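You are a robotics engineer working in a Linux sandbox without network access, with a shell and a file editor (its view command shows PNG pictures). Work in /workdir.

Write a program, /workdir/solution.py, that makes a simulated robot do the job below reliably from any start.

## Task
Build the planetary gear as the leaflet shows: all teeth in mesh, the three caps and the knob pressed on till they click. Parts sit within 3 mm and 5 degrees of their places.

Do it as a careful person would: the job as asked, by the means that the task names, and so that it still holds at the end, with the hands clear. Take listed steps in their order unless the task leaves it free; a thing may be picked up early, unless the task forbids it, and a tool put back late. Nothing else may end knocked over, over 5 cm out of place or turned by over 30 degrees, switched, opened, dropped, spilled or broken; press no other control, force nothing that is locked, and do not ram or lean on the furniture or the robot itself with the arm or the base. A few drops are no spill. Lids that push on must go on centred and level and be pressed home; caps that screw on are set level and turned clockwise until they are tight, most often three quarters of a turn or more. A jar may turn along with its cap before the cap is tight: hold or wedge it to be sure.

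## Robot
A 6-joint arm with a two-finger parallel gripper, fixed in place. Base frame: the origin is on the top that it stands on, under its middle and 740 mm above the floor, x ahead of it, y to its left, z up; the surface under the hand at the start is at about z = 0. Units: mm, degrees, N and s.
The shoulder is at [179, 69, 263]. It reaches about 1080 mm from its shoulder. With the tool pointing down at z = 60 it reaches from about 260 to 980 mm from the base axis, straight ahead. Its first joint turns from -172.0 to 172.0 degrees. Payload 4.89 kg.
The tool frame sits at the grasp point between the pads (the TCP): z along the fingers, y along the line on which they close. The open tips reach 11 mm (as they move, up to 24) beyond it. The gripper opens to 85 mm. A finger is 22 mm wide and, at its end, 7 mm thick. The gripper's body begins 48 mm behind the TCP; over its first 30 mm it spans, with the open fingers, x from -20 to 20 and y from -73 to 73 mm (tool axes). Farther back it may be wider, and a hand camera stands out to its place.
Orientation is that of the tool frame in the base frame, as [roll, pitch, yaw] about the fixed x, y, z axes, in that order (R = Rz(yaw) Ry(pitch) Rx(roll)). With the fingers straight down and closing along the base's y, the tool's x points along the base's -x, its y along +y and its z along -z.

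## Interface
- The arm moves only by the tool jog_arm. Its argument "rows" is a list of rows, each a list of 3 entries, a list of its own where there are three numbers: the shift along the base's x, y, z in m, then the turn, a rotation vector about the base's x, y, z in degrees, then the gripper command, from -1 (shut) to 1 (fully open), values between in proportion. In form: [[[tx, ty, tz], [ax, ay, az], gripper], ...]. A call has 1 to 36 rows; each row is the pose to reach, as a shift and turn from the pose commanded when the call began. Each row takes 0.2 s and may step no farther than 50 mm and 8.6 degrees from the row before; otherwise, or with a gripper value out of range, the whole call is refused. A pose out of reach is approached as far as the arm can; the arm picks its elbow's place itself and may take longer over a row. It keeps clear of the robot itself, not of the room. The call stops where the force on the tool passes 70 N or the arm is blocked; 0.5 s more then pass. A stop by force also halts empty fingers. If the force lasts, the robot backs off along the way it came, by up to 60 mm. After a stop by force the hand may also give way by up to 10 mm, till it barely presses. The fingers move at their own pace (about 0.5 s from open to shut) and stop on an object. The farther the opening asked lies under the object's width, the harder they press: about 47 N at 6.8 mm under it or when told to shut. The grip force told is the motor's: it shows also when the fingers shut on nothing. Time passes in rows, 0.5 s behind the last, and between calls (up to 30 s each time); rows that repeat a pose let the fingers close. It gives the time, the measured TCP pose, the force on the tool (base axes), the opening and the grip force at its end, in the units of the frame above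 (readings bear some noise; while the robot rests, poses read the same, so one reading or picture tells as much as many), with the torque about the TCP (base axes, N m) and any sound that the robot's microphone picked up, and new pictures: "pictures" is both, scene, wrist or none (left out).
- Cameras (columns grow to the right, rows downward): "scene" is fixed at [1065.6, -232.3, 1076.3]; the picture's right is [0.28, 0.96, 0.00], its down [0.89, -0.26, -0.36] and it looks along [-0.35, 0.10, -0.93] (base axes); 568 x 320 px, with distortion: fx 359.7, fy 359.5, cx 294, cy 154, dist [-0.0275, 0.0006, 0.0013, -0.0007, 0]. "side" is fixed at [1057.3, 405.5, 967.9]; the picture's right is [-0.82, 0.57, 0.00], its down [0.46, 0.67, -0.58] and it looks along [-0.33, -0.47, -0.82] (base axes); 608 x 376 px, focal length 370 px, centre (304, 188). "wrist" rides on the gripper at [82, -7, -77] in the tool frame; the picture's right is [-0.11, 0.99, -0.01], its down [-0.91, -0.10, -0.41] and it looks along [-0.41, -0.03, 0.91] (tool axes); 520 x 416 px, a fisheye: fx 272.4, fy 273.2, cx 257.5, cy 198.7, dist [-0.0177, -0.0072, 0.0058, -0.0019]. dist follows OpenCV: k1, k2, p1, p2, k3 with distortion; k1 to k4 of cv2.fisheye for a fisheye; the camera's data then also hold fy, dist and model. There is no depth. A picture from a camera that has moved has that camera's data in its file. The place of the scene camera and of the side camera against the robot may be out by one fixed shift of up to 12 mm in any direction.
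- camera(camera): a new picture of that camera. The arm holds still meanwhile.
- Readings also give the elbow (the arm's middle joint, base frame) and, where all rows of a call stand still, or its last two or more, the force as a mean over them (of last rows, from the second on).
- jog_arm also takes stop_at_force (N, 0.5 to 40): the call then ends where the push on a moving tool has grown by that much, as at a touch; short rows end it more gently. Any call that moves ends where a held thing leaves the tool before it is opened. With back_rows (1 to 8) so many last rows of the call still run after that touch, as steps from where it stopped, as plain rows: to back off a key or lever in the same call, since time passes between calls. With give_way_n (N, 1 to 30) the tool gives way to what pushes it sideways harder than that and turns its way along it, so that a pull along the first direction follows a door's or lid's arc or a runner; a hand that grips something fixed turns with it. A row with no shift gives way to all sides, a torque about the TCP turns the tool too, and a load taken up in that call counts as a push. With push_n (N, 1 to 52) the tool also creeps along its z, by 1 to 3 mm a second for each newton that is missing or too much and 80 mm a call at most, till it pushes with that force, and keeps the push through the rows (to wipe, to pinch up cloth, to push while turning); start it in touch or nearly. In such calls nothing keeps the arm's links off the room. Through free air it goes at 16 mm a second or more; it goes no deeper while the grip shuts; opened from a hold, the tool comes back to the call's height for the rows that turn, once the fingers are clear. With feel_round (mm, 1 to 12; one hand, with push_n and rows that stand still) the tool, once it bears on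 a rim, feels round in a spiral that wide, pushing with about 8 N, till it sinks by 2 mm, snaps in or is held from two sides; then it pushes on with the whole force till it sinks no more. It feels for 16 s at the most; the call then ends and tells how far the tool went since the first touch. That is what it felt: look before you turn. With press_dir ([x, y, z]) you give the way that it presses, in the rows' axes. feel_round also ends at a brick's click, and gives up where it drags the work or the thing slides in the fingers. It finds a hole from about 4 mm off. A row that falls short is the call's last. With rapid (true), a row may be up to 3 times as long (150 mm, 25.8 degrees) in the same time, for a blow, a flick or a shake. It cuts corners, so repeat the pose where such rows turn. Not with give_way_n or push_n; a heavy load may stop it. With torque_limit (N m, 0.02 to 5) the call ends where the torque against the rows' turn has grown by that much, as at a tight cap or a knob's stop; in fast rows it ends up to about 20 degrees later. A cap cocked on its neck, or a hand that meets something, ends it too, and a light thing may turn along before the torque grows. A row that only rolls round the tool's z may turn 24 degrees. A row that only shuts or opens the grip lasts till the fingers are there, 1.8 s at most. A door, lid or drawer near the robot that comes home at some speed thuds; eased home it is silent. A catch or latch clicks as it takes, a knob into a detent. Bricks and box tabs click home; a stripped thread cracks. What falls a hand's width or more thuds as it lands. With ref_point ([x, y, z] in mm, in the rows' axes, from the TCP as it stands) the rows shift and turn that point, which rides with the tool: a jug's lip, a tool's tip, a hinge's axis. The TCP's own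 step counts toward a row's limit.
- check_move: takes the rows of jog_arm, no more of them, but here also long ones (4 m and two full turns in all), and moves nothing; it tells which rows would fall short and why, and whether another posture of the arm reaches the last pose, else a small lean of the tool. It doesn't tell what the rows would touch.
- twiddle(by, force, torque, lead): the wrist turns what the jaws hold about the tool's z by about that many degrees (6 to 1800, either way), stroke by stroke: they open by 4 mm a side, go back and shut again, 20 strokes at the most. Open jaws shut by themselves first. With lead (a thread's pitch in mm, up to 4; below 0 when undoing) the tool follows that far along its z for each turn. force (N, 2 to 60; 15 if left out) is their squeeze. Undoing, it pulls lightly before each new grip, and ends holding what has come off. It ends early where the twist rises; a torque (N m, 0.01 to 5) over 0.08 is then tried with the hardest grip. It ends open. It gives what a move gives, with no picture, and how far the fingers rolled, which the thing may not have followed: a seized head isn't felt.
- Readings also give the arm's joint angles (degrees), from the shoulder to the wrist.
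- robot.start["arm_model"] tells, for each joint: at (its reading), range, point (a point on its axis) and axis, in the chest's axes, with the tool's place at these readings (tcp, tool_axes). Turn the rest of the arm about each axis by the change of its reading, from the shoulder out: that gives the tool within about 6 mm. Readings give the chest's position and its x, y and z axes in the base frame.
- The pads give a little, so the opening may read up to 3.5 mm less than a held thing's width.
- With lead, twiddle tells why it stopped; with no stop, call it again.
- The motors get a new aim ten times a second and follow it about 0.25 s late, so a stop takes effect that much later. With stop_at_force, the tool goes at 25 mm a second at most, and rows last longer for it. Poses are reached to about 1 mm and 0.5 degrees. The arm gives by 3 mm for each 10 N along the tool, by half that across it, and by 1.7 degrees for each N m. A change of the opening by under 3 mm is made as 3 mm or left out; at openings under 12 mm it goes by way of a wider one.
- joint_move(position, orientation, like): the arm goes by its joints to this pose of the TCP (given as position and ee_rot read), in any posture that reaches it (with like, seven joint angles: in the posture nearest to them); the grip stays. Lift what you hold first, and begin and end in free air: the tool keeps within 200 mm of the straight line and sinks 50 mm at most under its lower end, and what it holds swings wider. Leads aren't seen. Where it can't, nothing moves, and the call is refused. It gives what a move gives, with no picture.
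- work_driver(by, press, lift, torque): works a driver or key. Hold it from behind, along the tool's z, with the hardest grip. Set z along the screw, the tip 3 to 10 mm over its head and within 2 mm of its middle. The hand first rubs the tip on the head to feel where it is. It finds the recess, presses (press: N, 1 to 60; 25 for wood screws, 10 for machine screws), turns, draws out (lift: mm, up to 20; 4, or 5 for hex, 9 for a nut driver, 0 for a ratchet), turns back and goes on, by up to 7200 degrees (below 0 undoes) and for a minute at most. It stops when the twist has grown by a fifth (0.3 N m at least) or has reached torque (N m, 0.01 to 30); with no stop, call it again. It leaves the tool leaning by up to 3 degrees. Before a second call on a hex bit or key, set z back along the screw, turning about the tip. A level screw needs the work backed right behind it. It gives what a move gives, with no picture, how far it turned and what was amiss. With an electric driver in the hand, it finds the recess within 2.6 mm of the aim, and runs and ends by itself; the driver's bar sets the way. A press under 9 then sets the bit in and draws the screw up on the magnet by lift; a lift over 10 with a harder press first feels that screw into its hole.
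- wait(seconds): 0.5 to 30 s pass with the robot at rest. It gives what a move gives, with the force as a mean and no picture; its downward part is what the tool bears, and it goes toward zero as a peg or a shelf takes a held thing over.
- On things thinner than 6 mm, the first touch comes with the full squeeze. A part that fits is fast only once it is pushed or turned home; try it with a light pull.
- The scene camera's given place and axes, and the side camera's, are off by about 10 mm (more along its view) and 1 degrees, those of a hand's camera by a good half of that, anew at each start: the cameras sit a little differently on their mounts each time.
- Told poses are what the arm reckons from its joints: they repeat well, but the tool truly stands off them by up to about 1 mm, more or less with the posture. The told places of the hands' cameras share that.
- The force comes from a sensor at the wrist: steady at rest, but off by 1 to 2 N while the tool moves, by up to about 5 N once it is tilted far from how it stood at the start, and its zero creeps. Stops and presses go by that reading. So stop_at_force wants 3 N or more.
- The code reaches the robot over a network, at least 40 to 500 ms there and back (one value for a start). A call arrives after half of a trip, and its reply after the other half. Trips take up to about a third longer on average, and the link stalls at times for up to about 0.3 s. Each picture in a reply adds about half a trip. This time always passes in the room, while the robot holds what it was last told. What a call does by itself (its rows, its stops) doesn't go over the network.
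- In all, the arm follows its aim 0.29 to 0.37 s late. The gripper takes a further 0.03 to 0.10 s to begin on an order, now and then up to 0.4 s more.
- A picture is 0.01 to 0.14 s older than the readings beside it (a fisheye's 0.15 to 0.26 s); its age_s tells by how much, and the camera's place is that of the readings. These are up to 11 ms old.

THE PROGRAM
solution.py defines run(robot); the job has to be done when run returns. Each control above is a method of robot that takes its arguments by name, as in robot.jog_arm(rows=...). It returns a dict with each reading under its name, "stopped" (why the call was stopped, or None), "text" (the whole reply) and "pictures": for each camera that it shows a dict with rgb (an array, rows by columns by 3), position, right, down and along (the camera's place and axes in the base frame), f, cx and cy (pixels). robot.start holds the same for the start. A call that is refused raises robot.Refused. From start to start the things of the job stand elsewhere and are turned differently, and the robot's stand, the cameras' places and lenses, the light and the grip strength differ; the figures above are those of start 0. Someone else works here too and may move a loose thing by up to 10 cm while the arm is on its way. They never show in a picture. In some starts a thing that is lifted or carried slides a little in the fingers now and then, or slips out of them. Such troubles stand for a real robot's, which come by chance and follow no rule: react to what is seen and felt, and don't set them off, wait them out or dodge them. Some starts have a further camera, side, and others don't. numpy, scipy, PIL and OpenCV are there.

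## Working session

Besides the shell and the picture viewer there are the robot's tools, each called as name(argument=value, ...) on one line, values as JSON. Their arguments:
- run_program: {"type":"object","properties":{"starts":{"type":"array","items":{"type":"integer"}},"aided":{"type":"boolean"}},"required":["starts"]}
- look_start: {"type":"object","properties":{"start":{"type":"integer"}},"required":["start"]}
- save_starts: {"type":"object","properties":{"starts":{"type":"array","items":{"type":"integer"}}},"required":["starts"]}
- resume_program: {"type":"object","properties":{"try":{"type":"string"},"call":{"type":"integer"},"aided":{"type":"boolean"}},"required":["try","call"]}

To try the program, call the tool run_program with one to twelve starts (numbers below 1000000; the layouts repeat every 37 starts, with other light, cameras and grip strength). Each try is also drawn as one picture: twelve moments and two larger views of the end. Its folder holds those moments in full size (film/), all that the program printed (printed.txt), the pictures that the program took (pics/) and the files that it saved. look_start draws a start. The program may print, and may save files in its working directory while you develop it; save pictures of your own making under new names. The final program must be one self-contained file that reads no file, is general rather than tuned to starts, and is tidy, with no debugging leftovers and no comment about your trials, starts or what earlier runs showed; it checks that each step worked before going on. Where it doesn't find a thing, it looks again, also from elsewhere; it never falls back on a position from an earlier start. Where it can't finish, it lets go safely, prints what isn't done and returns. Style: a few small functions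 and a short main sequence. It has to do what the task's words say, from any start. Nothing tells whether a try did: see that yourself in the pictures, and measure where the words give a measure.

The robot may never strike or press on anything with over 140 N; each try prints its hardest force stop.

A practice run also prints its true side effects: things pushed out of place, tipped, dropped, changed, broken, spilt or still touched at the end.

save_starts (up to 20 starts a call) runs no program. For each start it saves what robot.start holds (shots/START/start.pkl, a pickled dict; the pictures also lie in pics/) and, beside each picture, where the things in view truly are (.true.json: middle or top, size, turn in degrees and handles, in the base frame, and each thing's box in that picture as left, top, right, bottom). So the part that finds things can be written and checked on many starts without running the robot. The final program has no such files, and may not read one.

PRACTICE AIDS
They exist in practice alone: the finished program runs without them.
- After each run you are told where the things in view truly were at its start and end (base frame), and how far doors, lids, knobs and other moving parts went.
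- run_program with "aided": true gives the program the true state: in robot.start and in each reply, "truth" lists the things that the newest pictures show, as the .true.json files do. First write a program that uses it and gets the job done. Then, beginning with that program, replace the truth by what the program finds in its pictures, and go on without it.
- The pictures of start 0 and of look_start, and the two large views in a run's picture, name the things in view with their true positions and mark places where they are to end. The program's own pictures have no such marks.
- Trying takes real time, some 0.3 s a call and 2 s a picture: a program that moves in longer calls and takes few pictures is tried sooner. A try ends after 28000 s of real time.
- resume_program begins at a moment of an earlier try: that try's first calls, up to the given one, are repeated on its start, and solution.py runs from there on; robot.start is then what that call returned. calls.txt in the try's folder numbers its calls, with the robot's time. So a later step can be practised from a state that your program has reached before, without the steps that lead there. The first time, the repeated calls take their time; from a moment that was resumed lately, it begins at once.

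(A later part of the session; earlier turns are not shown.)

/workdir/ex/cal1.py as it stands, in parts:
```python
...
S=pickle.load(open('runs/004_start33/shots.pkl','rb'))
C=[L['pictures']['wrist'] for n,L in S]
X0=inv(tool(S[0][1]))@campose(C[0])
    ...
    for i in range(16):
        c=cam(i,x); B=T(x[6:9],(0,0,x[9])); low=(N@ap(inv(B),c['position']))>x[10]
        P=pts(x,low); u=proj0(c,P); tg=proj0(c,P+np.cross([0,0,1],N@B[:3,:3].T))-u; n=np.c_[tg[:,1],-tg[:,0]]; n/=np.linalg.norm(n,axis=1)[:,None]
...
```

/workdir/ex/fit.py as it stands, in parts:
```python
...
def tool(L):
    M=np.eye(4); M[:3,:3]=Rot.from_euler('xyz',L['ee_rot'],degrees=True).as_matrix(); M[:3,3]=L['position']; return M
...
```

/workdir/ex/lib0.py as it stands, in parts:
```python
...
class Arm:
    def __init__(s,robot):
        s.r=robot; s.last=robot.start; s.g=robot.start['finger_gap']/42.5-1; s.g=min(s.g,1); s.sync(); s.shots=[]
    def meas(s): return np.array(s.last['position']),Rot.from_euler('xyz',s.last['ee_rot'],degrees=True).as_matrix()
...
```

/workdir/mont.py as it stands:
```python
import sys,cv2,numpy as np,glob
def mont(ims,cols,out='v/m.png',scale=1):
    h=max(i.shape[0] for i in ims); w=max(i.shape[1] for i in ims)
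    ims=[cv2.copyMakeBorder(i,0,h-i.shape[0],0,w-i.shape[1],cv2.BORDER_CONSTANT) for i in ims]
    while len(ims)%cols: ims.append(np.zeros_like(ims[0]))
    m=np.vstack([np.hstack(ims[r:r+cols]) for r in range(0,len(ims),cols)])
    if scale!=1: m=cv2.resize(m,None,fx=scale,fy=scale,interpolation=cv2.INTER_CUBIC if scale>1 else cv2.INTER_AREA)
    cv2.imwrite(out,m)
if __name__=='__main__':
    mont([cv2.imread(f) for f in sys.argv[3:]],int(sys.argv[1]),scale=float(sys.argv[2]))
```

View /workdir/v/m.png

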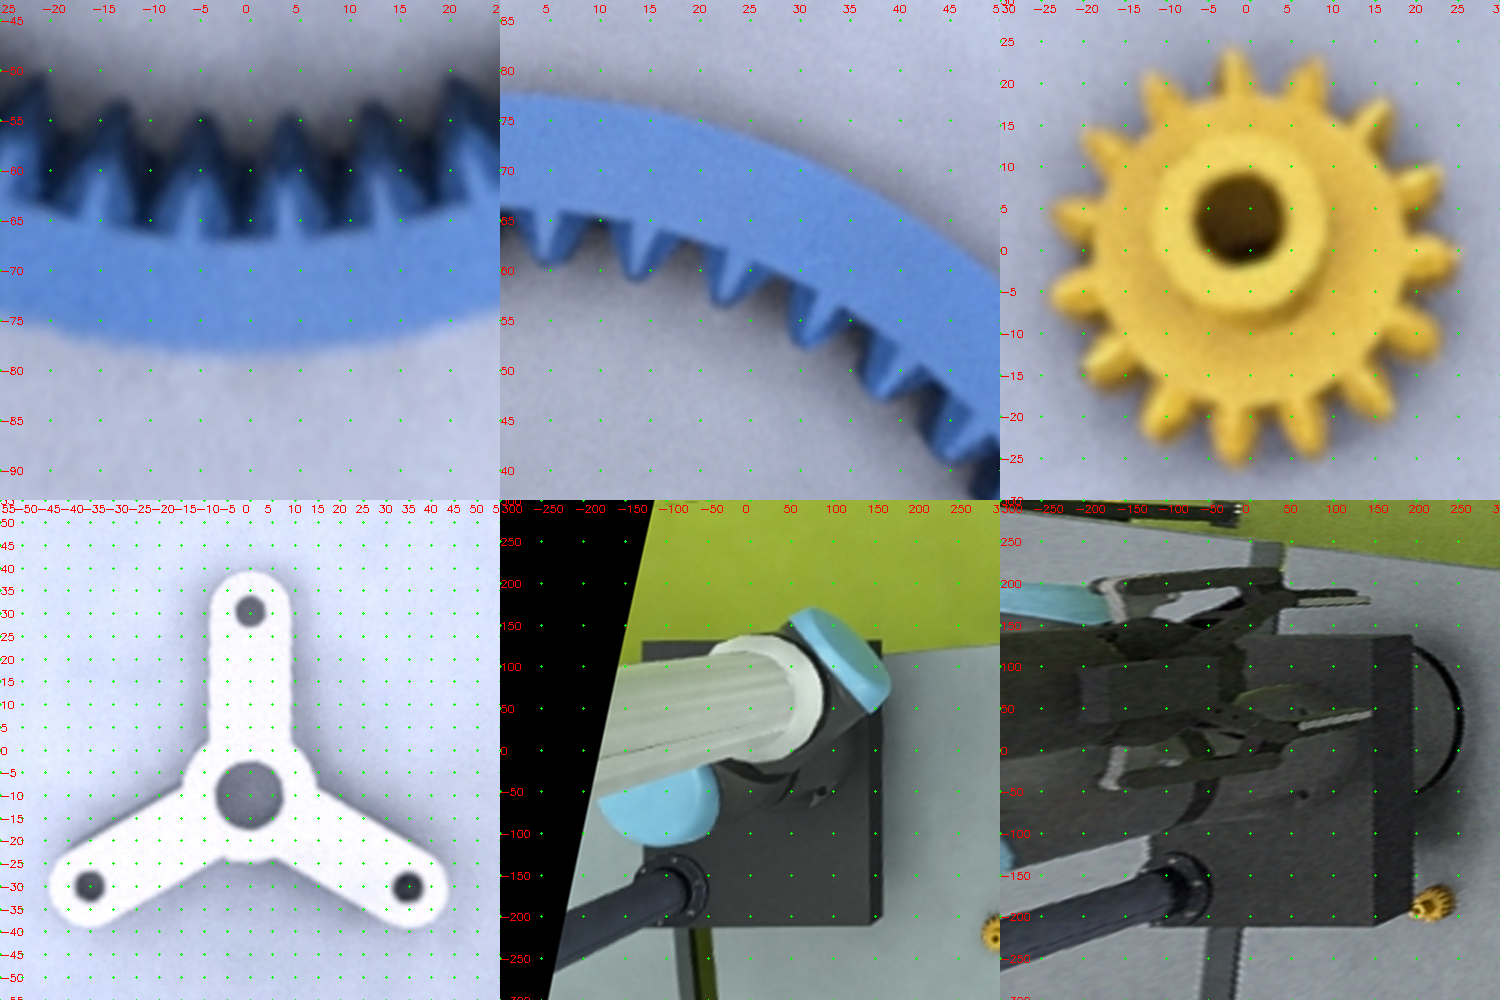

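```bash
cd /workdir; mkdir -p src; cat > src/a_geometry.py <<'E'
"""Builds the planetary gear: ring, planets, sun, carrier, caps and knob.

Lengths are in mm and angles in degrees; poses are 4 x 4 matrices in the base frame.
"""
from itertools import product

import cv2
import numpy as np
from numpy.linalg import inv, norm
from scipy.optimize import minimize
from scipy.spatial.transform import Rotation


class Trouble(Exception):
    """A step did not work out."""


# ---------------------------------------------------------------- geometry

def frame(position=(0, 0, 0), turn=(0, 0, 0)):
    """The pose with this position and rotation vector."""
    pose = np.eye(4)
    pose[:3, :3] = Rotation.from_rotvec(turn, degrees=True).as_matrix()
    pose[:3, 3] = position
    return pose


def spin(angle):
    return frame(turn=(0, 0, angle))


def raised(pose, height):
    return frame((0, 0, height)) @ pose


def nudged(pose, step):
    """The pose shifted by step[:3] and turned about its own origin by step[3:6]."""
    moved = frame(turn=step[3:6]) @ pose
    moved[:3, 3] = pose[:3, 3] + step[:3]
    return moved


def step_between(start, end):
    turn = Rotation.from_matrix(end[:3, :3] @ start[:3, :3].T).as_rotvec(degrees=True)
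    return np.r_[end[:3, 3] - start[:3, 3], turn]


def apply(pose, points):
    return np.asarray(points, float) @ pose[:3, :3].T + pose[:3, 3]


def polar(radius, angle):
    return np.stack([radius * np.cos(np.radians(angle)), radius * np.sin(np.radians(angle))], -1)


def bearing(vector):
    return np.degrees(np.arctan2(vector[1], vector[0]))


def yaw_of(pose):
    return bearing(pose[:, 0])


def tilt_of(pose):
    return np.degrees(np.arccos(np.clip(pose[2, 2], -1, 1)))


def wrapped(angle, period=360):
    return (angle + period / 2) % period - period / 2


def unit(vectors):
    return vectors / np.maximum(norm(vectors, axis=-1, keepdims=True), 1e-9)


def at_height(points, z):
    points = np.asarray(points, float)
    return np.concatenate([points, np.full(points.shape[:-1] + (1,), z)], -1)


E
cat > src/b_shapes.py <<'E'
# ---------------------------------------------------------------- the kit's shapes

AXLE_RADIUS = 40.5
AXLE_ANGLES = (0, 120, 240)
TEETH = {"ring": 42, "planet": 15, "sun": 12}


def disc(radius, centre=(0, 0)):
    return centre + polar(radius, np.linspace(0, 360, int(24 + 1.5 * radius), endpoint=False))


def star(count, flank):
    """An outline of equal teeth or arms; flank lists (radius, half width) from root to tip."""
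    flank = np.array(flank, float)
    one = at_height(np.vstack([flank * (1, -1), flank[::-1]]), 0)
    return np.vstack([apply(spin(360 * k / count), one)[:, :2] for k in range(count)])


def along_outline(outline, spacing):
    """Points spread along a closed outline, and its direction at each."""
    sides = np.roll(outline, -1, 0) - outline
    ends = np.cumsum(norm(sides, axis=1))
    marks = np.arange(spacing / 2, ends[-1], spacing)
    side = np.searchsorted(ends, marks)
    ways = unit(sides[side])
    return outline[side] + sides[side] - ways * (ends[side] - marks)[:, None], ways


class Shape:
    """A stack of upright prisms (outline, bottom, top) with holes that go right through."""
    CELL = 0.25

    def __init__(self, scale, period, prisms, holes=(), spacing=1.0):
        self.period, self.spacing = period, spacing
        self.prisms = [(o * scale, a * scale, b * scale) for o, a, b in [*prisms, *holes]]
        self.radius = max(norm(o, axis=1).max() for o, _, _ in self.prisms)
        self.height = max(top for _, _, top in self.prisms)
        size = 2 * int(self.radius / self.CELL) + 9
        self.low, self.high = np.full((size, size), 1e3), np.full((size, size), -1e3)
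        rims = []
        for k, (outline, bottom, top) in enumerate(self.prisms):
            inside = cv2.fillPoly(np.zeros((size, size), np.uint8), [self.cells(outline)], 1) > 0
            self.low[inside] = np.minimum(self.low[inside], bottom)
            self.high[inside] = np.maximum(self.high[inside], top) if k < len(prisms) else -1e3
            points, ways = along_outline(outline, spacing)
            rims += [np.c_[at_height(points, z), at_height(ways, 0)]
                     for z in ((bottom, top) if top - bottom > 4 else (top,))]
        self.high = cv2.erode(self.high, np.ones((3, 3)))
        self.rims = np.vstack(rims)

    def cells(self, points):
        size = len(self.low)
        return np.clip(np.round(points[..., :2] / self.CELL) + size // 2, 0, size - 1).astype(np.int32)

    def edges(self, eye):
        """Points on the edges that show from an eye in the shape's frame, and their directions."""
        edges = [self.rims]
        for outline, bottom, top in self.prisms:
            sides, sight = np.roll(outline, -1, 0) - outline, eye[:2] - outline
            facing = sides[:, 0] * sight[:, 1] > sides[:, 1] * sight[:, 0]
            corners = outline[(facing != np.roll(facing, 1)) & (norm(sight, axis=1) > 0.3 * abs(eye[2]))]
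            edges += [np.c_[corners, np.tile((z, 0, 0, 1), (len(corners), 1))]
                      for z in np.arange(bottom + 2, top - 1.5, 1.5 * self.spacing)]
        points, ways = np.hsplit(np.vstack(edges), 2)
        rays = points[:, None] + unit(eye - points)[:, None] * np.geomspace(0.8, 90, 36)[:, None]
        column, row = np.moveaxis(self.cells(rays), -1, 0)
        hidden = ((rays[..., 2] > self.low[row, column]) & (rays[..., 2] < self.high[row, column])).any(1)
        return points[~hidden], ways[~hidden]


def kit_shapes(scale):
    """The parts with their origins under their middles; the plate's is on its top."""
    axles = [polar(AXLE_RADIUS, angle) for angle in AXLE_ANGLES]
    arm = [(7.6, 12.9), (10, 11.2), (12, 9)] + [(AXLE_RADIUS, 0) + polar(9, a) for a in range(90, 0, -20)]
    return {
        "plate": Shape(scale, 90, [(polar(95 * 2 ** 0.5, np.arange(45, 360, 90)), -9, 0)], spacing=3),
        "axles": Shape(scale, 120, [(disc(5, c), 0, 27) for c in axles] + [(disc(3, c), 28, 47.5) for c in axles]),
        "ring": Shape(scale, 360 / 42, [(disc(78), 0, 14)],
                      [(star(42, [(66.7, 2.9), (60.3, 0.9)]), 0, 12.5)], spacing=1.7),
        "planet": Shape(scale, 24, [(star(15, [(18.6, 2.2), (22, 2.0), (25.1, 0.7)]), 0, 11.5),
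                                    (disc(18.75), 11.5, 14), (disc(10), 14, 26)], [(disc(5.4), 0, 26)]),
        "sun": Shape(scale, 30, [(star(12, [(14.1, 2.0), (17.5, 2.0), (20.6, 0.7)]), 0, 11.5),
                                 (disc(14.25), 11.5, 14), (disc(7), 14, 57), (disc(4.5), 58, 67.3)]),
        "carrier": Shape(scale, 120, [(star(3, arm), 0, 10)],
                         [(disc(7.5), 0, 10)] + [(disc(3.5, c), 0, 10) for c in axles], spacing=1.3),
        "cap": Shape(scale, 0, [(disc(8), 0, 15)], spacing=0.6),
        "knob": Shape(scale, 0, [(disc(12), 0, 10), (disc(22.6), 10, 23)]),
    }


E
cat > src/c_vision.py <<'E'
# ---------------------------------------------------------------- measuring in pictures

def tip_reach(gap):
    """How far the fingertips stand beyond the TCP; they swing on 57 mm links."""
    return np.sqrt(57.2 ** 2 - (gap / 2 - 5.6) ** 2) - 33


def sample(image, pixels):
    pixels = pixels.astype(np.float32)
    return cv2.remap(image, pixels[..., 0], pixels[..., 1], cv2.INTER_LINEAR)


class View:
    """A picture with its camera; a wrist view also knows the tool's pose and the fingers."""

    def __init__(self, picture, tool=None, gap=None, mount_error=np.eye(4)):
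        self.lens, self.tool, self.gap = picture, tool, gap
        self.told = frame(picture["position"])
        self.told[:3, :3] = Rotation.from_matrix(np.c_[picture["right"], picture["down"], picture["along"]]).as_matrix()
        self.rgb = cv2.GaussianBlur(np.asarray(picture["rgb"], np.float32), (0, 0), 0.6)
        self.slopes = [cv2.Scharr(self.rgb, -1, 1 - k, k, scale=1 / 32) for k in (0, 1)]
        self.pose = self.told
        self.clear = np.zeros(self.rgb.shape[:2], np.float32)
        self.clear[3:-3, 3:-3] = 1
        if tool is not None:
            self.remount(mount_error)
            self.mask_hand()

    def remount(self, mount_error):
        self.pose = self.tool @ mount_error @ inv(self.tool) @ self.told

    def mask_hand(self):
        """Marks the fingers, the palm and the fisheye's black corners as showing nothing."""
        half, tip = self.gap / 2, tip_reach(self.gap)
        boxes = [((-11.5, 11.5), (half, half + 8), (tip + 0.5, tip - 20)),
                 ((-11.5, 11.5), (half, half + 16), (tip - 20, tip - 42)),
                 ((-20, 20), (half - 2, half + 32), (tip - 42, tip - 70)),
                 ((-30, 30), (0, 75), (-48, -70))]
        for (xs, ys, zs), side in product(boxes, (1, -1)):
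            corners = self.pixels(apply(self.tool, np.array(list(product(xs, ys, zs))) * (1, side, 1)))
            hull = cv2.convexHull(np.round(corners).astype(np.int32))
            cv2.fillPoly(self.clear, [hull], 0)
            cv2.polylines(self.clear, [hull], True, 0, 5)
        rows, columns = np.indices(self.clear.shape)
        self.clear[np.hypot(rows - rows.mean(), columns - columns.mean()) > 0.53 * columns.max()] = 0

    def pixels(self, points):
        x, y, z = np.moveaxis(apply(inv(self.pose), points), -1, 0)
        k = self.lens.get("dist", np.zeros(5))
        if self.lens.get("model") == "fisheye":
            off = np.maximum(np.hypot(x, y), 1e-9)
            angle = np.arctan2(off, z)
            gain = angle * np.polyval([k[3], k[2], k[1], k[0], 1], np.minimum(angle, 1.4) ** 2) / off
            u, v = x * gain, y * gain
        else:
            x, y = np.clip([x, y] / np.maximum(z, 1), -1.3, 1.3)
            r2 = x * x + y * y
            gain = np.polyval([k[4], k[1], k[0], 1], r2) + 2 * k[2] * y + 2 * k[3] * x
            u, v = x * gain + k[3] * r2, y * gain + k[2] * r2
        return np.stack([self.lens["f"] * u + self.lens["cx"],
                         self.lens.get("fy", self.lens["f"]) * v + self.lens["cy"]], -1)

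    def colours(self, points):
        """The colours at a grid of points, and whether each point is in plain view."""
        pixels = self.pixels(points)
        return sample(self.rgb, pixels), sample(self.clear, pixels) > 0.99

    def outline(self, shape, pose):
        """The shape's edge points in view, their pixels and the edges' normals there."""
        points, ways = shape.edges(apply(inv(pose), self.pose[:3, 3]))
        pixels = self.pixels(apply(pose, points))
        normals = unit(self.pixels(apply(pose, points + 0.1 * ways)) - pixels)[:, ::-1] * (1, -1)
        shown = sample(self.clear, pixels[None])[0] > 0.99
        shown[0] |= not shown.any()
        return points[shown], pixels[shown], normals[shown]

    def contrast(self, pixels, normals):
        """The colour slope across each edge, for a row of pixels per edge point."""
        return norm(sum(sample(self.slopes[k], pixels) * normals[:, k, None, None] for k in (0, 1)), axis=-1)

    def edge_match(self, pixels, normals):
        """Near 1 on an edge that runs the expected way, near 0 on plain or random ground."""
        across = self.contrast(pixels, normals)
        along = self.contrast(pixels, normals[:, ::-1] * (1, -1))
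        return (across - along) / (across + along + 5)

    def nearest_edges(self, shape, pose, reach):
        """Pairs the shape's edge points with the picture's edges up to reach pixels away."""
        points, pixels, normals = self.outline(shape, pose)
        steps = np.arange(-reach - 1, reach + 1.5)
        slope = self.contrast(pixels[:, None] + normals[:, None] * steps[:, None], normals)
        before, here, after = slope[:, :-2], slope[:, 1:-1], slope[:, 2:]
        merit = here * ((here >= before) & (here > after) & (here > 2.5)) * np.exp(-(steps[1:-1] / reach) ** 2)
        best = np.arange(len(points)), merit.argmax(1)
        offset = steps[1:-1][best[1]] + 0.5 * ((after - before) / np.maximum(2 * here - before - after, 1e-3))[best]
        found = pixels + normals * np.clip(offset, -reach - 1, reach + 1)[:, None]
        weight = np.maximum(self.edge_match(found[:, None], normals)[:, 0], 0) * (merit[best] > 0)
        return points, found, normals, weight

    def misfit(self, pose, pairs, scale=1):
        points, found, normals, _ = pairs
        return ((self.pixels(apply(pose, points * scale)) - found) * normals).sum(1)

    def agreement(self, shape, pose):
        """How much of the shape's outline lies on edges of the picture, from 0 to 1."""
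        pairs = self.nearest_edges(shape, pose, 2)
        return (pairs[3] * np.exp(-(self.misfit(pose, pairs) / 1.2) ** 2)).sum() / max(len(pairs[3]), 25)


def search(view, shape, poses, radius, spacing=1.0):
    """The best match among these poses, each shifted over the bench by up to radius."""
    marks = np.arange(-radius, radius + spacing / 2, spacing)
    shifts = np.array(list(product(marks, marks)))
    found = []
    for pose in poses:
        points, pixels, normals = view.outline(shape, pose)
        some = np.unique(np.linspace(0, len(points) - 1, 250).astype(int))
        flow = np.stack([view.pixels(apply(pose, points[some]) + way) - pixels[some] for way in np.eye(3)[:2]], 1)
        match = view.edge_match(pixels[some, None] + shifts @ flow, normals[some]).sum(0) / max(len(some), 25)
        found.append((match.max(), frame(at_height(shifts[match.argmax()], 0)) @ pose))
    return max(found, key=lambda entry: entry[0])[1]


def solve(misfit, weight, values, slack):
    """Robust least squares; slack tells how far from zero each value is expected to lie."""
    weight = weight * 400 / max(weight.sum(), 50)
    for _ in range(4):
        errors = misfit(values)
        slopes = np.stack([(misfit(values + 1e-3 * way) - errors) * 1e3 for way in np.eye(len(values))], 1)
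        trust = weight / (1 + (errors / max(0.4, 1.5 * np.median(np.abs(errors)))) ** 2)
        stiffness = 1 / np.maximum(slack, 1e-4) ** 2
        values = values - np.linalg.solve(slopes.T * trust @ slopes + np.diag(stiffness),
                                          slopes.T @ (trust * errors) + stiffness * values)
    return values


def refine(views, shape, pose, slack, reaches=(3, 2, 2)):
    """Moves the pose, within slack (x, y, z and three turns), onto the pictures' edges."""
    step = np.zeros(6)
    for reach in reaches:
        pairs = [view.nearest_edges(shape, nudged(pose, step), reach) for view in views]

        def misfit(values):
            return np.concatenate([v.misfit(nudged(pose, values), p) for v, p in zip(views, pairs)])
        step = solve(misfit, np.concatenate([p[3] for p in pairs]), step, np.array(slack))
    return nudged(pose, step)


def calibrate(views, plate, scale):
    """Fits the plate's pose, the kit's scale and the wrist camera's mount to several views."""
    values = np.zeros(13)
    slack = np.array([20, 20, 20, 0.02, 0.02, 10, 5, 5, 5, 0.7, 0.7, 0.7, 10])
    for reach in (14, 8, 4, 2, 2):
        grown = 1 + values[12] / 100
        shape = kit_shapes(scale * grown)["plate"]
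        pairs = [view.nearest_edges(shape, nudged(plate, values), reach) for view in views]

        def misfit(trial):
            for view in views:
                view.remount(frame(trial[6:9], trial[9:12]))
            return np.concatenate([v.misfit(nudged(plate, trial), p, (1 + trial[12] / 100) / grown)
                                   for v, p in zip(views, pairs)])
        values = solve(misfit, np.concatenate([p[3] for p in pairs]), values, slack)
        misfit(values)
    return nudged(plate, values), scale * (1 + values[12] / 100), frame(values[6:9], values[9:12])


def turns_of(shape, pose, spacing=1.3):
    """The pose turned through one period of the shape, in steps of spacing at its rim."""
    count = int(np.radians(shape.period) * shape.radius / spacing) + 1
    return [pose @ spin(shape.period * k / count) for k in range(count)]


E
cat > dev.py <<'E'
import glob,pickle,json,time,sys
import numpy as np
np.set_printoptions(suppress=True,precision=2,linewidth=170)
for f in sorted(glob.glob('/workdir/src/[a-y]_*.py')): exec(compile(open(f).read(),f,'exec'))
from mont import mont
def toolof(L):
    M=frame(L['position']); M[:3,:3]=Rotation.from_euler('xyz',L['ee_rot'],degrees=True).as_matrix(); return M
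def wview(L,err=np.eye(4)): return View(L['pictures']['wrist'],toolof(L),L['finger_gap'],err)
def overlay(v,shape,pose,size=440,text='',pad=1.25,draw=True):
    pts,px,n=v.outline(shape,pose); allp=v.pixels(apply(pose,shape.rims[:,:3]))
    c=(allp.max(0)+allp.min(0))/2; r=(allp.max(0)-allp.min(0)).max()/2*pad+4; k=2*r/size
    img=np.asarray(v.lens['rgb'])[...,::-1].copy(); e=cv2.morphologyEx(v.clear,cv2.MORPH_GRADIENT,np.ones((2,2)))>0
    if draw: img[e]=(255,0,255)
    im=cv2.warpAffine(img,np.array([[k,0,c[0]-r],[0,k,c[1]-r]]),(size,size),flags=cv2.INTER_CUBIC|cv2.WARP_INVERSE_MAP)
    if draw:
        for p in (px-c+r)/k: cv2.circle(im,(int(round(p[0])),int(round(p[1]))),1,(0,255,0),-1)
    cv2.putText(im,text,(3,14),0,.5,(0,0,255),1); return im
def ps(p): return f"({p[0,3]:.2f},{p[1,3]:.2f},{p[2,3]:.2f}) yaw {yaw_of(p):.1f} tilt {tilt_of(p):.1f}"
E
cat > t1.py <<'E'
from dev import *
S=pickle.load(open('runs/004_start33/shots.pkl','rb'))
V=[wview(L) for n,L in S]
for idx in (range(16),[0,4,8,13],[0,4,8,2,3],[0,5,9,2,3,6]):
    for v in V: v.remount(np.eye(4))
    t=time.time(); plate,s,err=calibrate([V[i] for i in idx],frame((300,-517,5),(0,0,1)),1.04); print(ps(plate),s,step_between(np.eye(4),err),time.time()-t)
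plate,s,err=calibrate(V[:16],plate,s)
V=[wview(L,err) for n,L in S]; K=kit_shapes(s)
print([round(np.mean([v.agreement(K['axles'],plate@spin(a)) for v in V[:4]]),2) for a in (0,90,180,270)])
pos={'cap':(272,-314),'ring':(457,-206),'sun':(120,-625),'planet':(448,-765),'knob':(308,-782),'carrier':(395,-894)}
ims=[]
for n,p in pos.items():
    vs=[v for v,(m,_) in zip(V,S) if m==n]
    for v in vs:
        t=time.time(); P=search(v,K[n],turns_of(K[n],frame((p[0]+3,p[1]-3,plate[2,3]-10*s))),7); t1=time.time()-t
        P=refine([v],K[n],P,(5,5,0,0,0,5)); print(n,ps(P),round(v.agreement(K[n],P),2),round(t1,2),round(time.time()-t,2))
    P=refine(vs,K[n],P,(5,5,2,0,0,5)); print('   all',ps(P))
    ims+=[overlay(vs[0],K[n],P),overlay(vs[1],K[n],P)]
mont(ims,4)
E
python3 t1.py
```

```text
(301.81,-519.40,6.63) yaw 1.7 tilt 0.0 1.0579844693450176 [-1.34  3.01 -0.98  0.42  0.01 -0.06] 0.5223090648651123
(301.82,-519.32,5.32) yaw 1.5 tilt 0.0 1.0576372748437828 [-1.39  3.09  0.45  0.45  0.02  0.07] 0.1890568733215332
(301.81,-519.40,6.23) yaw 1.8 tilt 0.0 1.0597209875274995 [-1.24  3.02 -0.7   0.43  0.01 -0.2 ] 0.23039722442626953
(301.82,-519.39,6.53) yaw 1.7 tilt 0.0 1.0586607932460967 [-1.31  3.02 -0.94  0.39  0.01 -0.1 ] 0.24552679061889648
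[np.float64(0.37), np.float64(0.02), np.float64(0.02), np.float64(0.02)]
cap (272.50,-315.08,-3.95) yaw 3.0 tilt 0.0 0.57 0.0 0.01
cap (271.06,-314.82,-3.95) yaw 12.6 tilt 0.0 0.43 0.0 0.01
cap (270.20,-314.75,-3.95) yaw 13.9 tilt 0.0 0.34 0.0 0.01
   all (272.81,-314.89,-5.57) yaw 4.0 tilt 0.0
ring (457.86,-206.54,-3.95) yaw 7.5 tilt 0.0 0.28 0.08 0.11
ring (457.60,-206.76,-3.95) yaw 7.8 tilt 0.0 0.3 0.09 0.12
ring (457.18,-206.50,-3.95) yaw 6.9 tilt 0.0 0.31 0.09 0.11
   all (457.54,-206.58,-4.91) yaw 7.3 tilt 0.0
sun (119.63,-626.06,-3.95) yaw 15.6 tilt 0.0 0.3 0.05 0.07
sun (119.19,-625.69,-3.95) yaw 15.5 tilt 0.0 0.32 0.06 0.07
sun (119.12,-625.46,-3.95) yaw 15.5 tilt 0.0 0.28 0.06 0.07
   all (119.87,-626.07,-5.09) yaw 15.5 tilt 0.0
planet (448.07,-764.89,-3.95) yaw 0.5 tilt 0.0 0.33 0.05 0.07
planet (448.17,-764.99,-3.95) yaw 0.7 tilt 0.0 0.33 0.05 0.07
planet (447.71,-764.30,-3.95) yaw 0.4 tilt 0.0 0.29 0.05 0.07
   all (448.30,-765.27,-4.78) yaw 0.6 tilt 0.0
knob (307.87,-782.00,-3.95) yaw 6.8 tilt 0.0 0.39 0.01 0.02
knob (307.06,-781.50,-3.95) yaw 13.1 tilt 0.0 0.32 0.01 0.02
knob (306.70,-780.98,-3.95) yaw -4.2 tilt 0.0 0.4 0.01 0.02
   all (308.25,-782.20,-5.27) yaw -6.1 tilt 0.0
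carrier (394.11,-893.45,-3.95) yaw 48.7 tilt 0.0 0.64 0.49 0.51
carrier (394.42,-892.97,-3.95) yaw 48.7 tilt 0.0 0.56 0.46 0.48
carrier (394.87,-894.13,-3.95) yaw 48.5 tilt 0.0 0.57 0.45 0.47
   all (394.66,-894.05,-4.97) yaw 48.7 tilt 0.0
```

View /workdir/v/m.png

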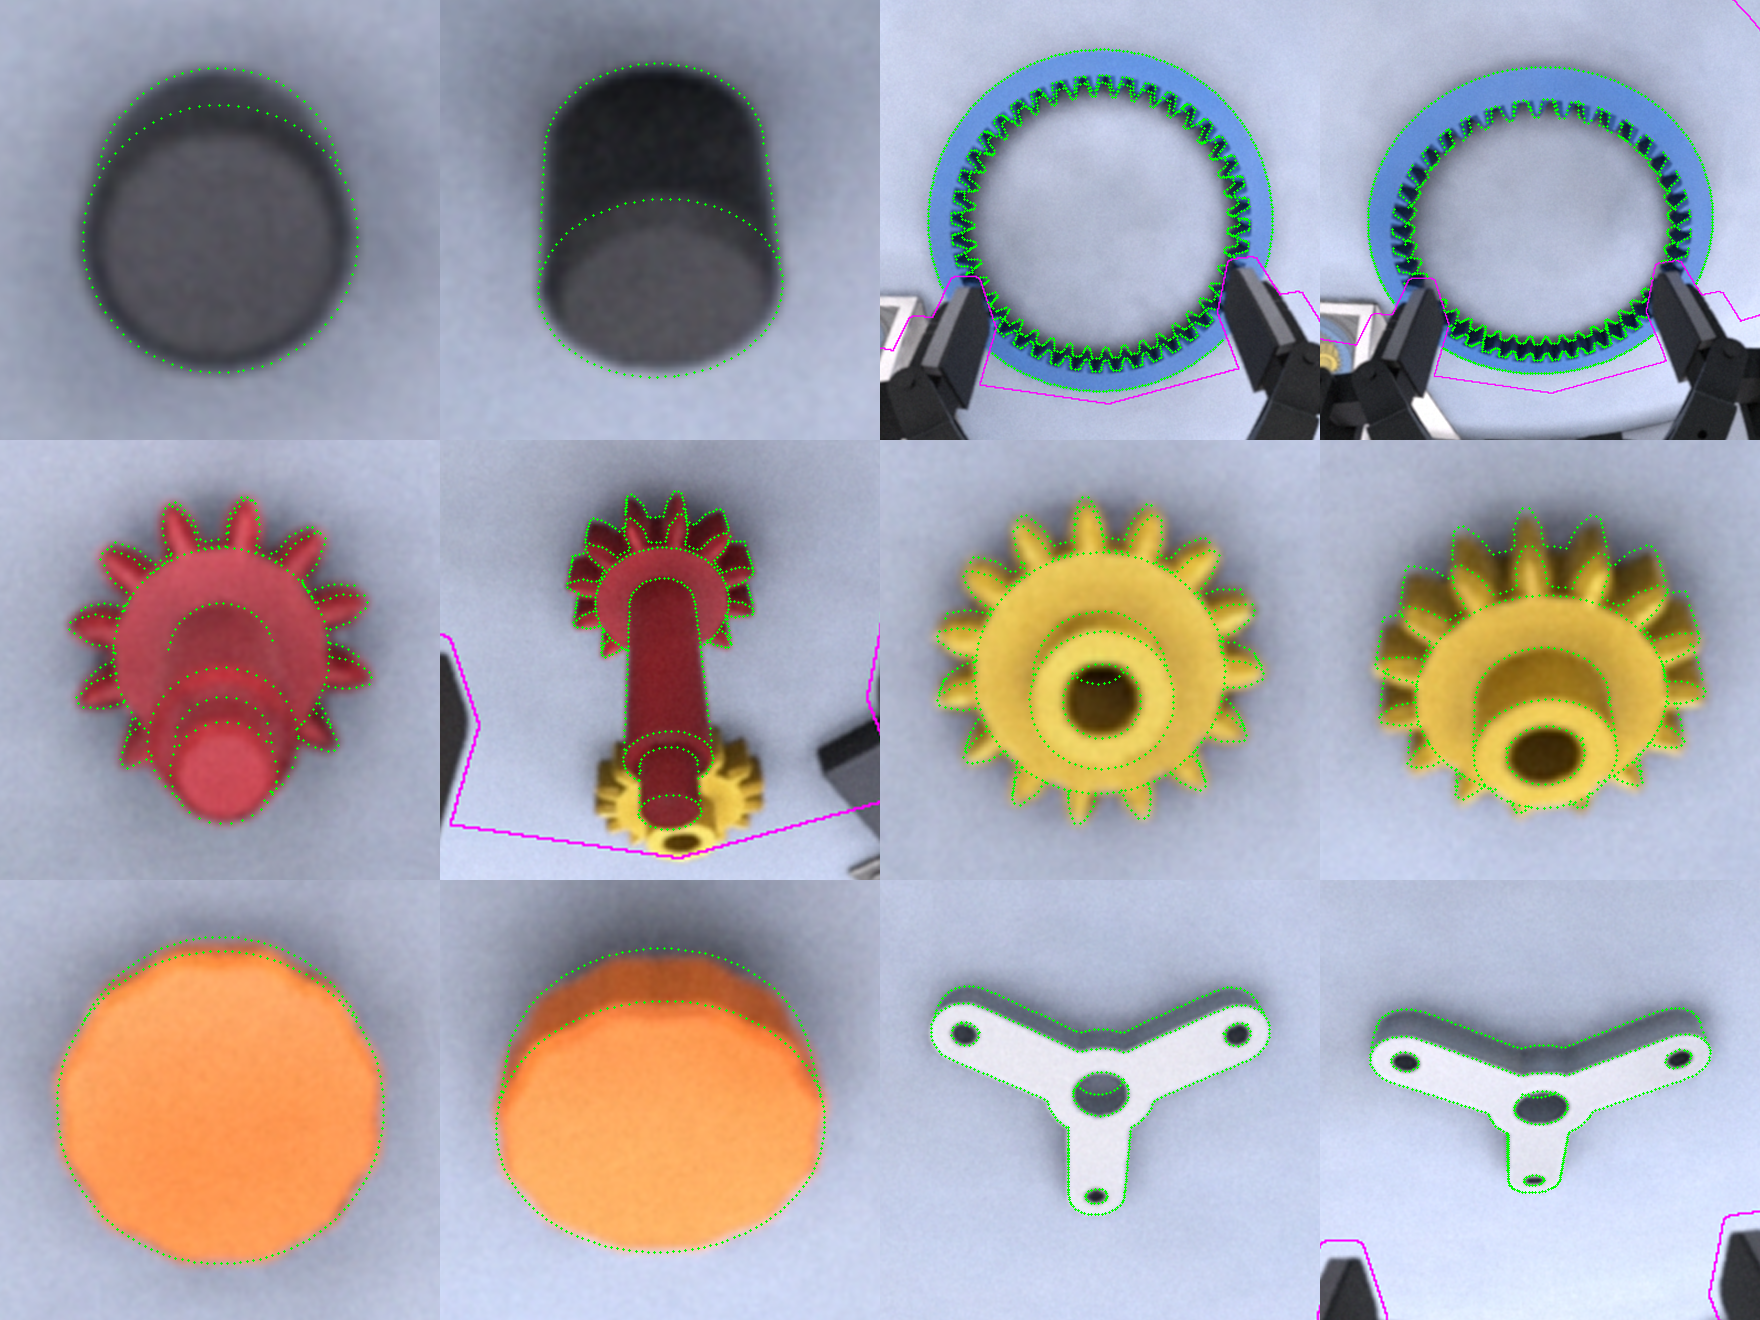

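```bash
cd /workdir; cat > src/d_kinematics.py <<'E'
# ---------------------------------------------------------------- the arm's reach and room

SHOULDER = np.array([60.0, 0.0, 263.0])
UPPER_ARM, FOREARM, WRIST_ASIDE, WRIST_LINK, HAND = 425.0, 392.0, 134.0, 100.0, 242.0
DOWN = frame(turn=(0, 180, 0))


def to_posture(tool):
    """Swing, the wrist's reach and rise in the arm's plane, and the hand's pitch, cant and roll."""
    x, z = tool[:3, 0], tool[:3, 2]
    wrist = tool[:3, 3] - HAND * z - SHOULDER
    swing = bearing(wrist) - np.degrees(np.arcsin(min(WRIST_ASIDE / norm(wrist[:2]), 1)))
    ahead, aside = spin(swing)[:3, :2].T
    link = unit(np.cross(z, aside))
    root = wrist - WRIST_LINK * link
    return np.array([swing, root @ ahead, root[2], bearing((link @ ahead, link[2])),
                     np.degrees(np.arcsin(z @ aside)), bearing((-link @ x, np.cross(-link, x) @ z))])


def wrist_frame(posture):
    swing, reach, rise, pitch = posture[:4]
    return frame(SHOULDER, (0, 0, swing)) @ frame((reach, WRIST_ASIDE, rise), (0, -pitch, 0))


def from_posture(posture):
    return (wrist_frame(posture) @ frame((WRIST_LINK, 0, 0), (posture[4], 0, 0)) @ DOWN
            @ frame((0, 0, HAND), (0, 0, posture[5])))


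E
cat > ex/arm0.py <<'E'
import pickle
np.set_printoptions(suppress=True,precision=2,linewidth=170)
def ps(p): return f"({p[0,3]:.2f},{p[1,3]:.2f},{p[2,3]:.2f}) yaw {yaw_of(p):.1f} tilt {tilt_of(p):.1f}"
STD=('stopped','text','t','position','ee_rot','force','torque','finger_gap','grip_force','joint angles','elbow','chest position','chest axes','pictures','truth',"joints allow a turn about the tool's z of")
class Arm0:
    def __init__(s,robot):
        s.r=robot; s.take(robot.start); s.g=min(1,s.gap/42.5-1); s.err=np.eye(4); s.shots=[]
    def take(s,L):
        s.L=L; s.pose=frame(L['position']); s.pose[:3,:3]=Rotation.from_euler('xyz',L['ee_rot'],degrees=True).as_matrix(); s.gap=L['finger_gap']
    def rows(s,poses): return [[(d[:3]/1000).tolist(),d[3:].tolist(),s.g] for d in (step_between(s.pose,p) for p in poses)]
    def say(s,tag=''):
        L=s.L; print(tag,'t',L['t'],L['position'],L['ee_rot'],'F',L['force'],'gap',L['finger_gap'],L['grip_force'],L['stopped'] or '',{k:v for k,v in L.items() if k not in STD} or '')
    def follow(s,poses,gap=None,hold=0,tag=None,**kw):
        if gap is not None: s.g=float(np.clip(gap/42.5-1,-1,1))
        poses=list(poses)+[poses[-1]]*hold
        while len(poses)>20:
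            s.take(s.r.jog_arm(rows=s.rows(poses[:18]))); poses=poses[18:]
        s.take(s.r.jog_arm(rows=s.rows(poses),**kw))
        if tag or s.L['stopped']: s.say(tag)
    def line(s,goal,step=40,**kw):
        d=step_between(s.pose,goal); n=int(max(norm(d[:3])/step,norm(d[3:])/8))+1
        s.follow([nudged(s.pose,d*k/n) for k in range(1,n+1)],**kw)
    def swing(s,goal,**kw):
        a,b=to_posture(s.pose),to_posture(goal); n=1
        while True:
            P=[from_posture(a+(b-a)*k/n) for k in range(n+1)]; D=np.array([step_between(p,q) for p,q in zip(P,P[1:])])
            if norm(D[:,:3],axis=1).max()<45 and norm(D[:,3:],axis=1).max()<7.5: break
            n+=1
        s.follow(P[1:],**kw)
    def settle(s,goal,tol=.2,show=False):
        for k in range(5):
            d=step_between(s.pose,goal)
            if show: print('   ',d)
            if norm(d[:2])<tol and abs(d[2])<.4 and norm(d[3:])<.4: break
            s.follow([goal])
    def view(s,name=''):
        s.follow([s.pose],pictures='wrist'); s.shots.append((name,s.L)); pickle.dump(s.shots,open('shots.pkl','wb'))
        return View(s.L['pictures']['wrist'],s.pose,s.gap,s.err)
E
cat > ex/e3.py <<'E'
def run(robot):
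    a=Arm0(robot)
    print(to_posture(a.pose),step_between(a.pose,from_posture(to_posture(a.pose))))
    def chk(q):
        r=robot.check_move(rows=a.rows([from_posture(np.array(q,float))])); print(q,from_posture(np.array(q,float))[:3,3],{k:v for k,v in r.items() if k not in('text','pictures','stopped')})
    for u in (790,800,810,815): chk([-60,u,0,20,0,-60])
    for u in (200,170,150,130,120): chk([-60,u,0,0,0,-60])
    for u in (200,170,150,130): chk([-60,u,30,-20,0,-90])
    for p in [(330,-450,150),(330,-452,150),(330,-452,100),(250,-250,60)]:
        g=frame(p)@DOWN; a.line(g); print(p); a.settle(g,show=True)
    def touch(p,gap,tag):
        a.line(raised(a.pose,80-a.pose[2,3]),gap=gap); a.line(frame((p[0],p[1],80))@DOWN); g=frame((p[0],p[1],p[2]+tip_reach(gap)+5))@DOWN; a.line(g); a.settle(g)
        a.line(raised(g,-10),step=1,stop_at_force=4,tag=tag); a.follow([a.pose],hold=2,tag='   '); print('   tip z',a.pose[2,3]-tip_reach(a.gap))
    for gap in (0,20,46,85): touch((150,-480,-5),gap,'table')
    touch((250,-519,6),0,'plate')
    a.line(raised(a.pose,-3),hold=2,tag='push 3')
    a.line(raised(a.pose,-3),hold=2,tag='push 6')
    touch((215,-519,10),0,'rim')
    a.line(raised(a.pose,80))
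E
cat src/[a-d]_*.py ex/arm0.py ex/e3.py > solution.py
```

```text
(no output)
```

run_program(starts=[33], aided=true)

```text
start 33: the program ran to its end; ended at 94 s after 82 calls; force stops 0; side effects: none; picture: runs/005_start33/film.png
truly, at the start (base frame, mm): ring gear middle [457.0, -206.0, 2.0], turned 110.0 degrees; planet gear middle [455.0, -616.0, 9.0], turned 29.0 degrees; planet gear middle [448.0, -765.0, 9.0], turned -167.0 degrees; planet gear middle [189.0, -663.0, 9.0], turned 51.0 degrees; sun gear middle [120.0, -625.0, 31.0], turned 75.0 degrees; planet carrier middle [398.0, -904.0, 0.0], turned -161.0 degrees; axle cap middle [296.0, -378.0, 3.0], turned -100.0 degrees; axle cap middle [272.0, -314.0, 3.0], turned -3.0 degrees; axle cap middle [358.0, -380.0, 3.0], turned 15.0 degrees; drive knob middle [308.0, -782.0, 8.0], turned 86.0 degrees; gear leaflet middle [595.0, -522.0, 133.0], turned -88.0 degrees
truly, at the end (base frame, mm): ring gear middle [457.0, -206.0, 2.0], turned 110.0 degrees; planet gear middle [455.0, -616.0, 9.0], turned 29.0 degrees; planet gear middle [448.0, -765.0, 9.0], turned -167.0 degrees; planet gear middle [189.0, -663.0, 9.0], turned 51.0 degrees; sun gear middle [120.0, -625.0, 31.0], turned 75.0 degrees; planet carrier middle [398.0, -904.0, 0.0], turned -161.0 degrees; axle cap middle [296.0, -378.0, 3.0], turned -100.0 degrees; axle cap middle [272.0, -314.0, 3.0], turned -3.0 degrees; axle cap middle [358.0, -380.0, 3.0], turned 15.0 degrees; drive knob middle [308.0, -782.0, 8.0], turned 86.0 degrees; gear leaflet middle [595.0, -522.0, 133.0], turned -88.0 degrees
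9 0.1  {'mean force': [-0.67, -0.65, 0.82]}
   tip z -5.03435368267094
table t 54.6 [150.0, -480.2, 16.5] [-179.8, -0.2, 179.8] F [-0.1, -0.1, 0.9] gap 46.0 0.6 stopped in row 9: the force on the tool changed by as much as was asked; the commanded pose now lies on the row's line, as far along as the tool got {'stopped in row 9': "the force on the tool changed by as much as was asked; the commanded pose now lies on the row's line, as far along as the tool got"}
    t 56.0 [149.9, -480.2, 16.5] [-179.8, -0.2, 179.8] F [-0.1, 0.1, 0.5] gap 46.0 0.2  {'mean force': [-0.06, -0.03, 0.66]}
   tip z -4.989264997795672
table t 67.4 [150.1, -480.1, 5.8] [-180.0, 0.2, 179.9] F [-0.7, -0.1, 2.1] gap 85.3 0.6 stopped in row 9: the force on the tool changed by as much as was asked; the commanded pose now lies on the row's line, as far along as the tool got {'stopped in row 9': "the force on the tool changed by as much as was asked; the commanded pose now lies on the row's line, as far along as the tool got"}
    t 68.8 [150.1, -480.0, 5.8] [-180.0, 0.2, 179.9] F [-0.7, 0.0, 1.7] gap 85.3 0.4  {'mean force': [-0.6, 0.05, 1.66]}
   tip z -4.779094758840512
plate t 76.0 [250.1, -518.9, 31.5] [-179.8, 0.1, 179.9] F [-0.2, -0.4, 0.4] gap 0.0 29.0 stopped in row 7: the force on the tool changed by as much as was asked; the commanded pose now lies on the row's line, as far along as the tool got {'stopped in row 7': "the force on the tool changed by as much as was asked; the commanded pose now lies on the row's line, as far along as the tool got"}
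    t 77.4 [250.1, -518.9, 31.5] [-179.8, 0.1, 179.9] F [-0.4, -0.4, 0.4] gap 0.0 28.7  {'mean force': [-0.39, -0.31, 0.47]}
   tip z 7.574785902905909
push 3 t 78.9 [250.2, -518.9, 31.5] [-179.8, 0.0, 179.9] F [-0.6, 2.0, 7.8] gap 0.0 29.0  {'mean force': [-0.45, 2.14, 7.89]}
push 6 t 80.3 [250.2, -518.9, 31.4] [-179.9, 0.0, 179.9] F [-0.8, 4.7, 16.0] gap 0.0 29.3  {'mean force': [-0.89, 4.61, 15.79]}
rim t 91.0 [215.0, -518.9, 35.8] [180.0, 0.0, 179.9] F [-0.8, -0.1, 0.6] gap 0.0 27.9 stopped in row 5: the force on the tool changed by as much as was asked; the commanded pose now lies on the row's line, as far along as the tool got {'stopped in row 5': "the force on the tool changed by as much as was asked; the commanded pose now lies on the row's line, as far along as the tool got"}
    t 92.5 [215.0, -518.9, 35.8] [180.0, 0.0, 179.9] F [-0.8, -0.2, 0.2] gap 0.0 28.4  {'mean force': [-0.72, -0.08, 0.39]}
   tip z 11.874785902905906
```

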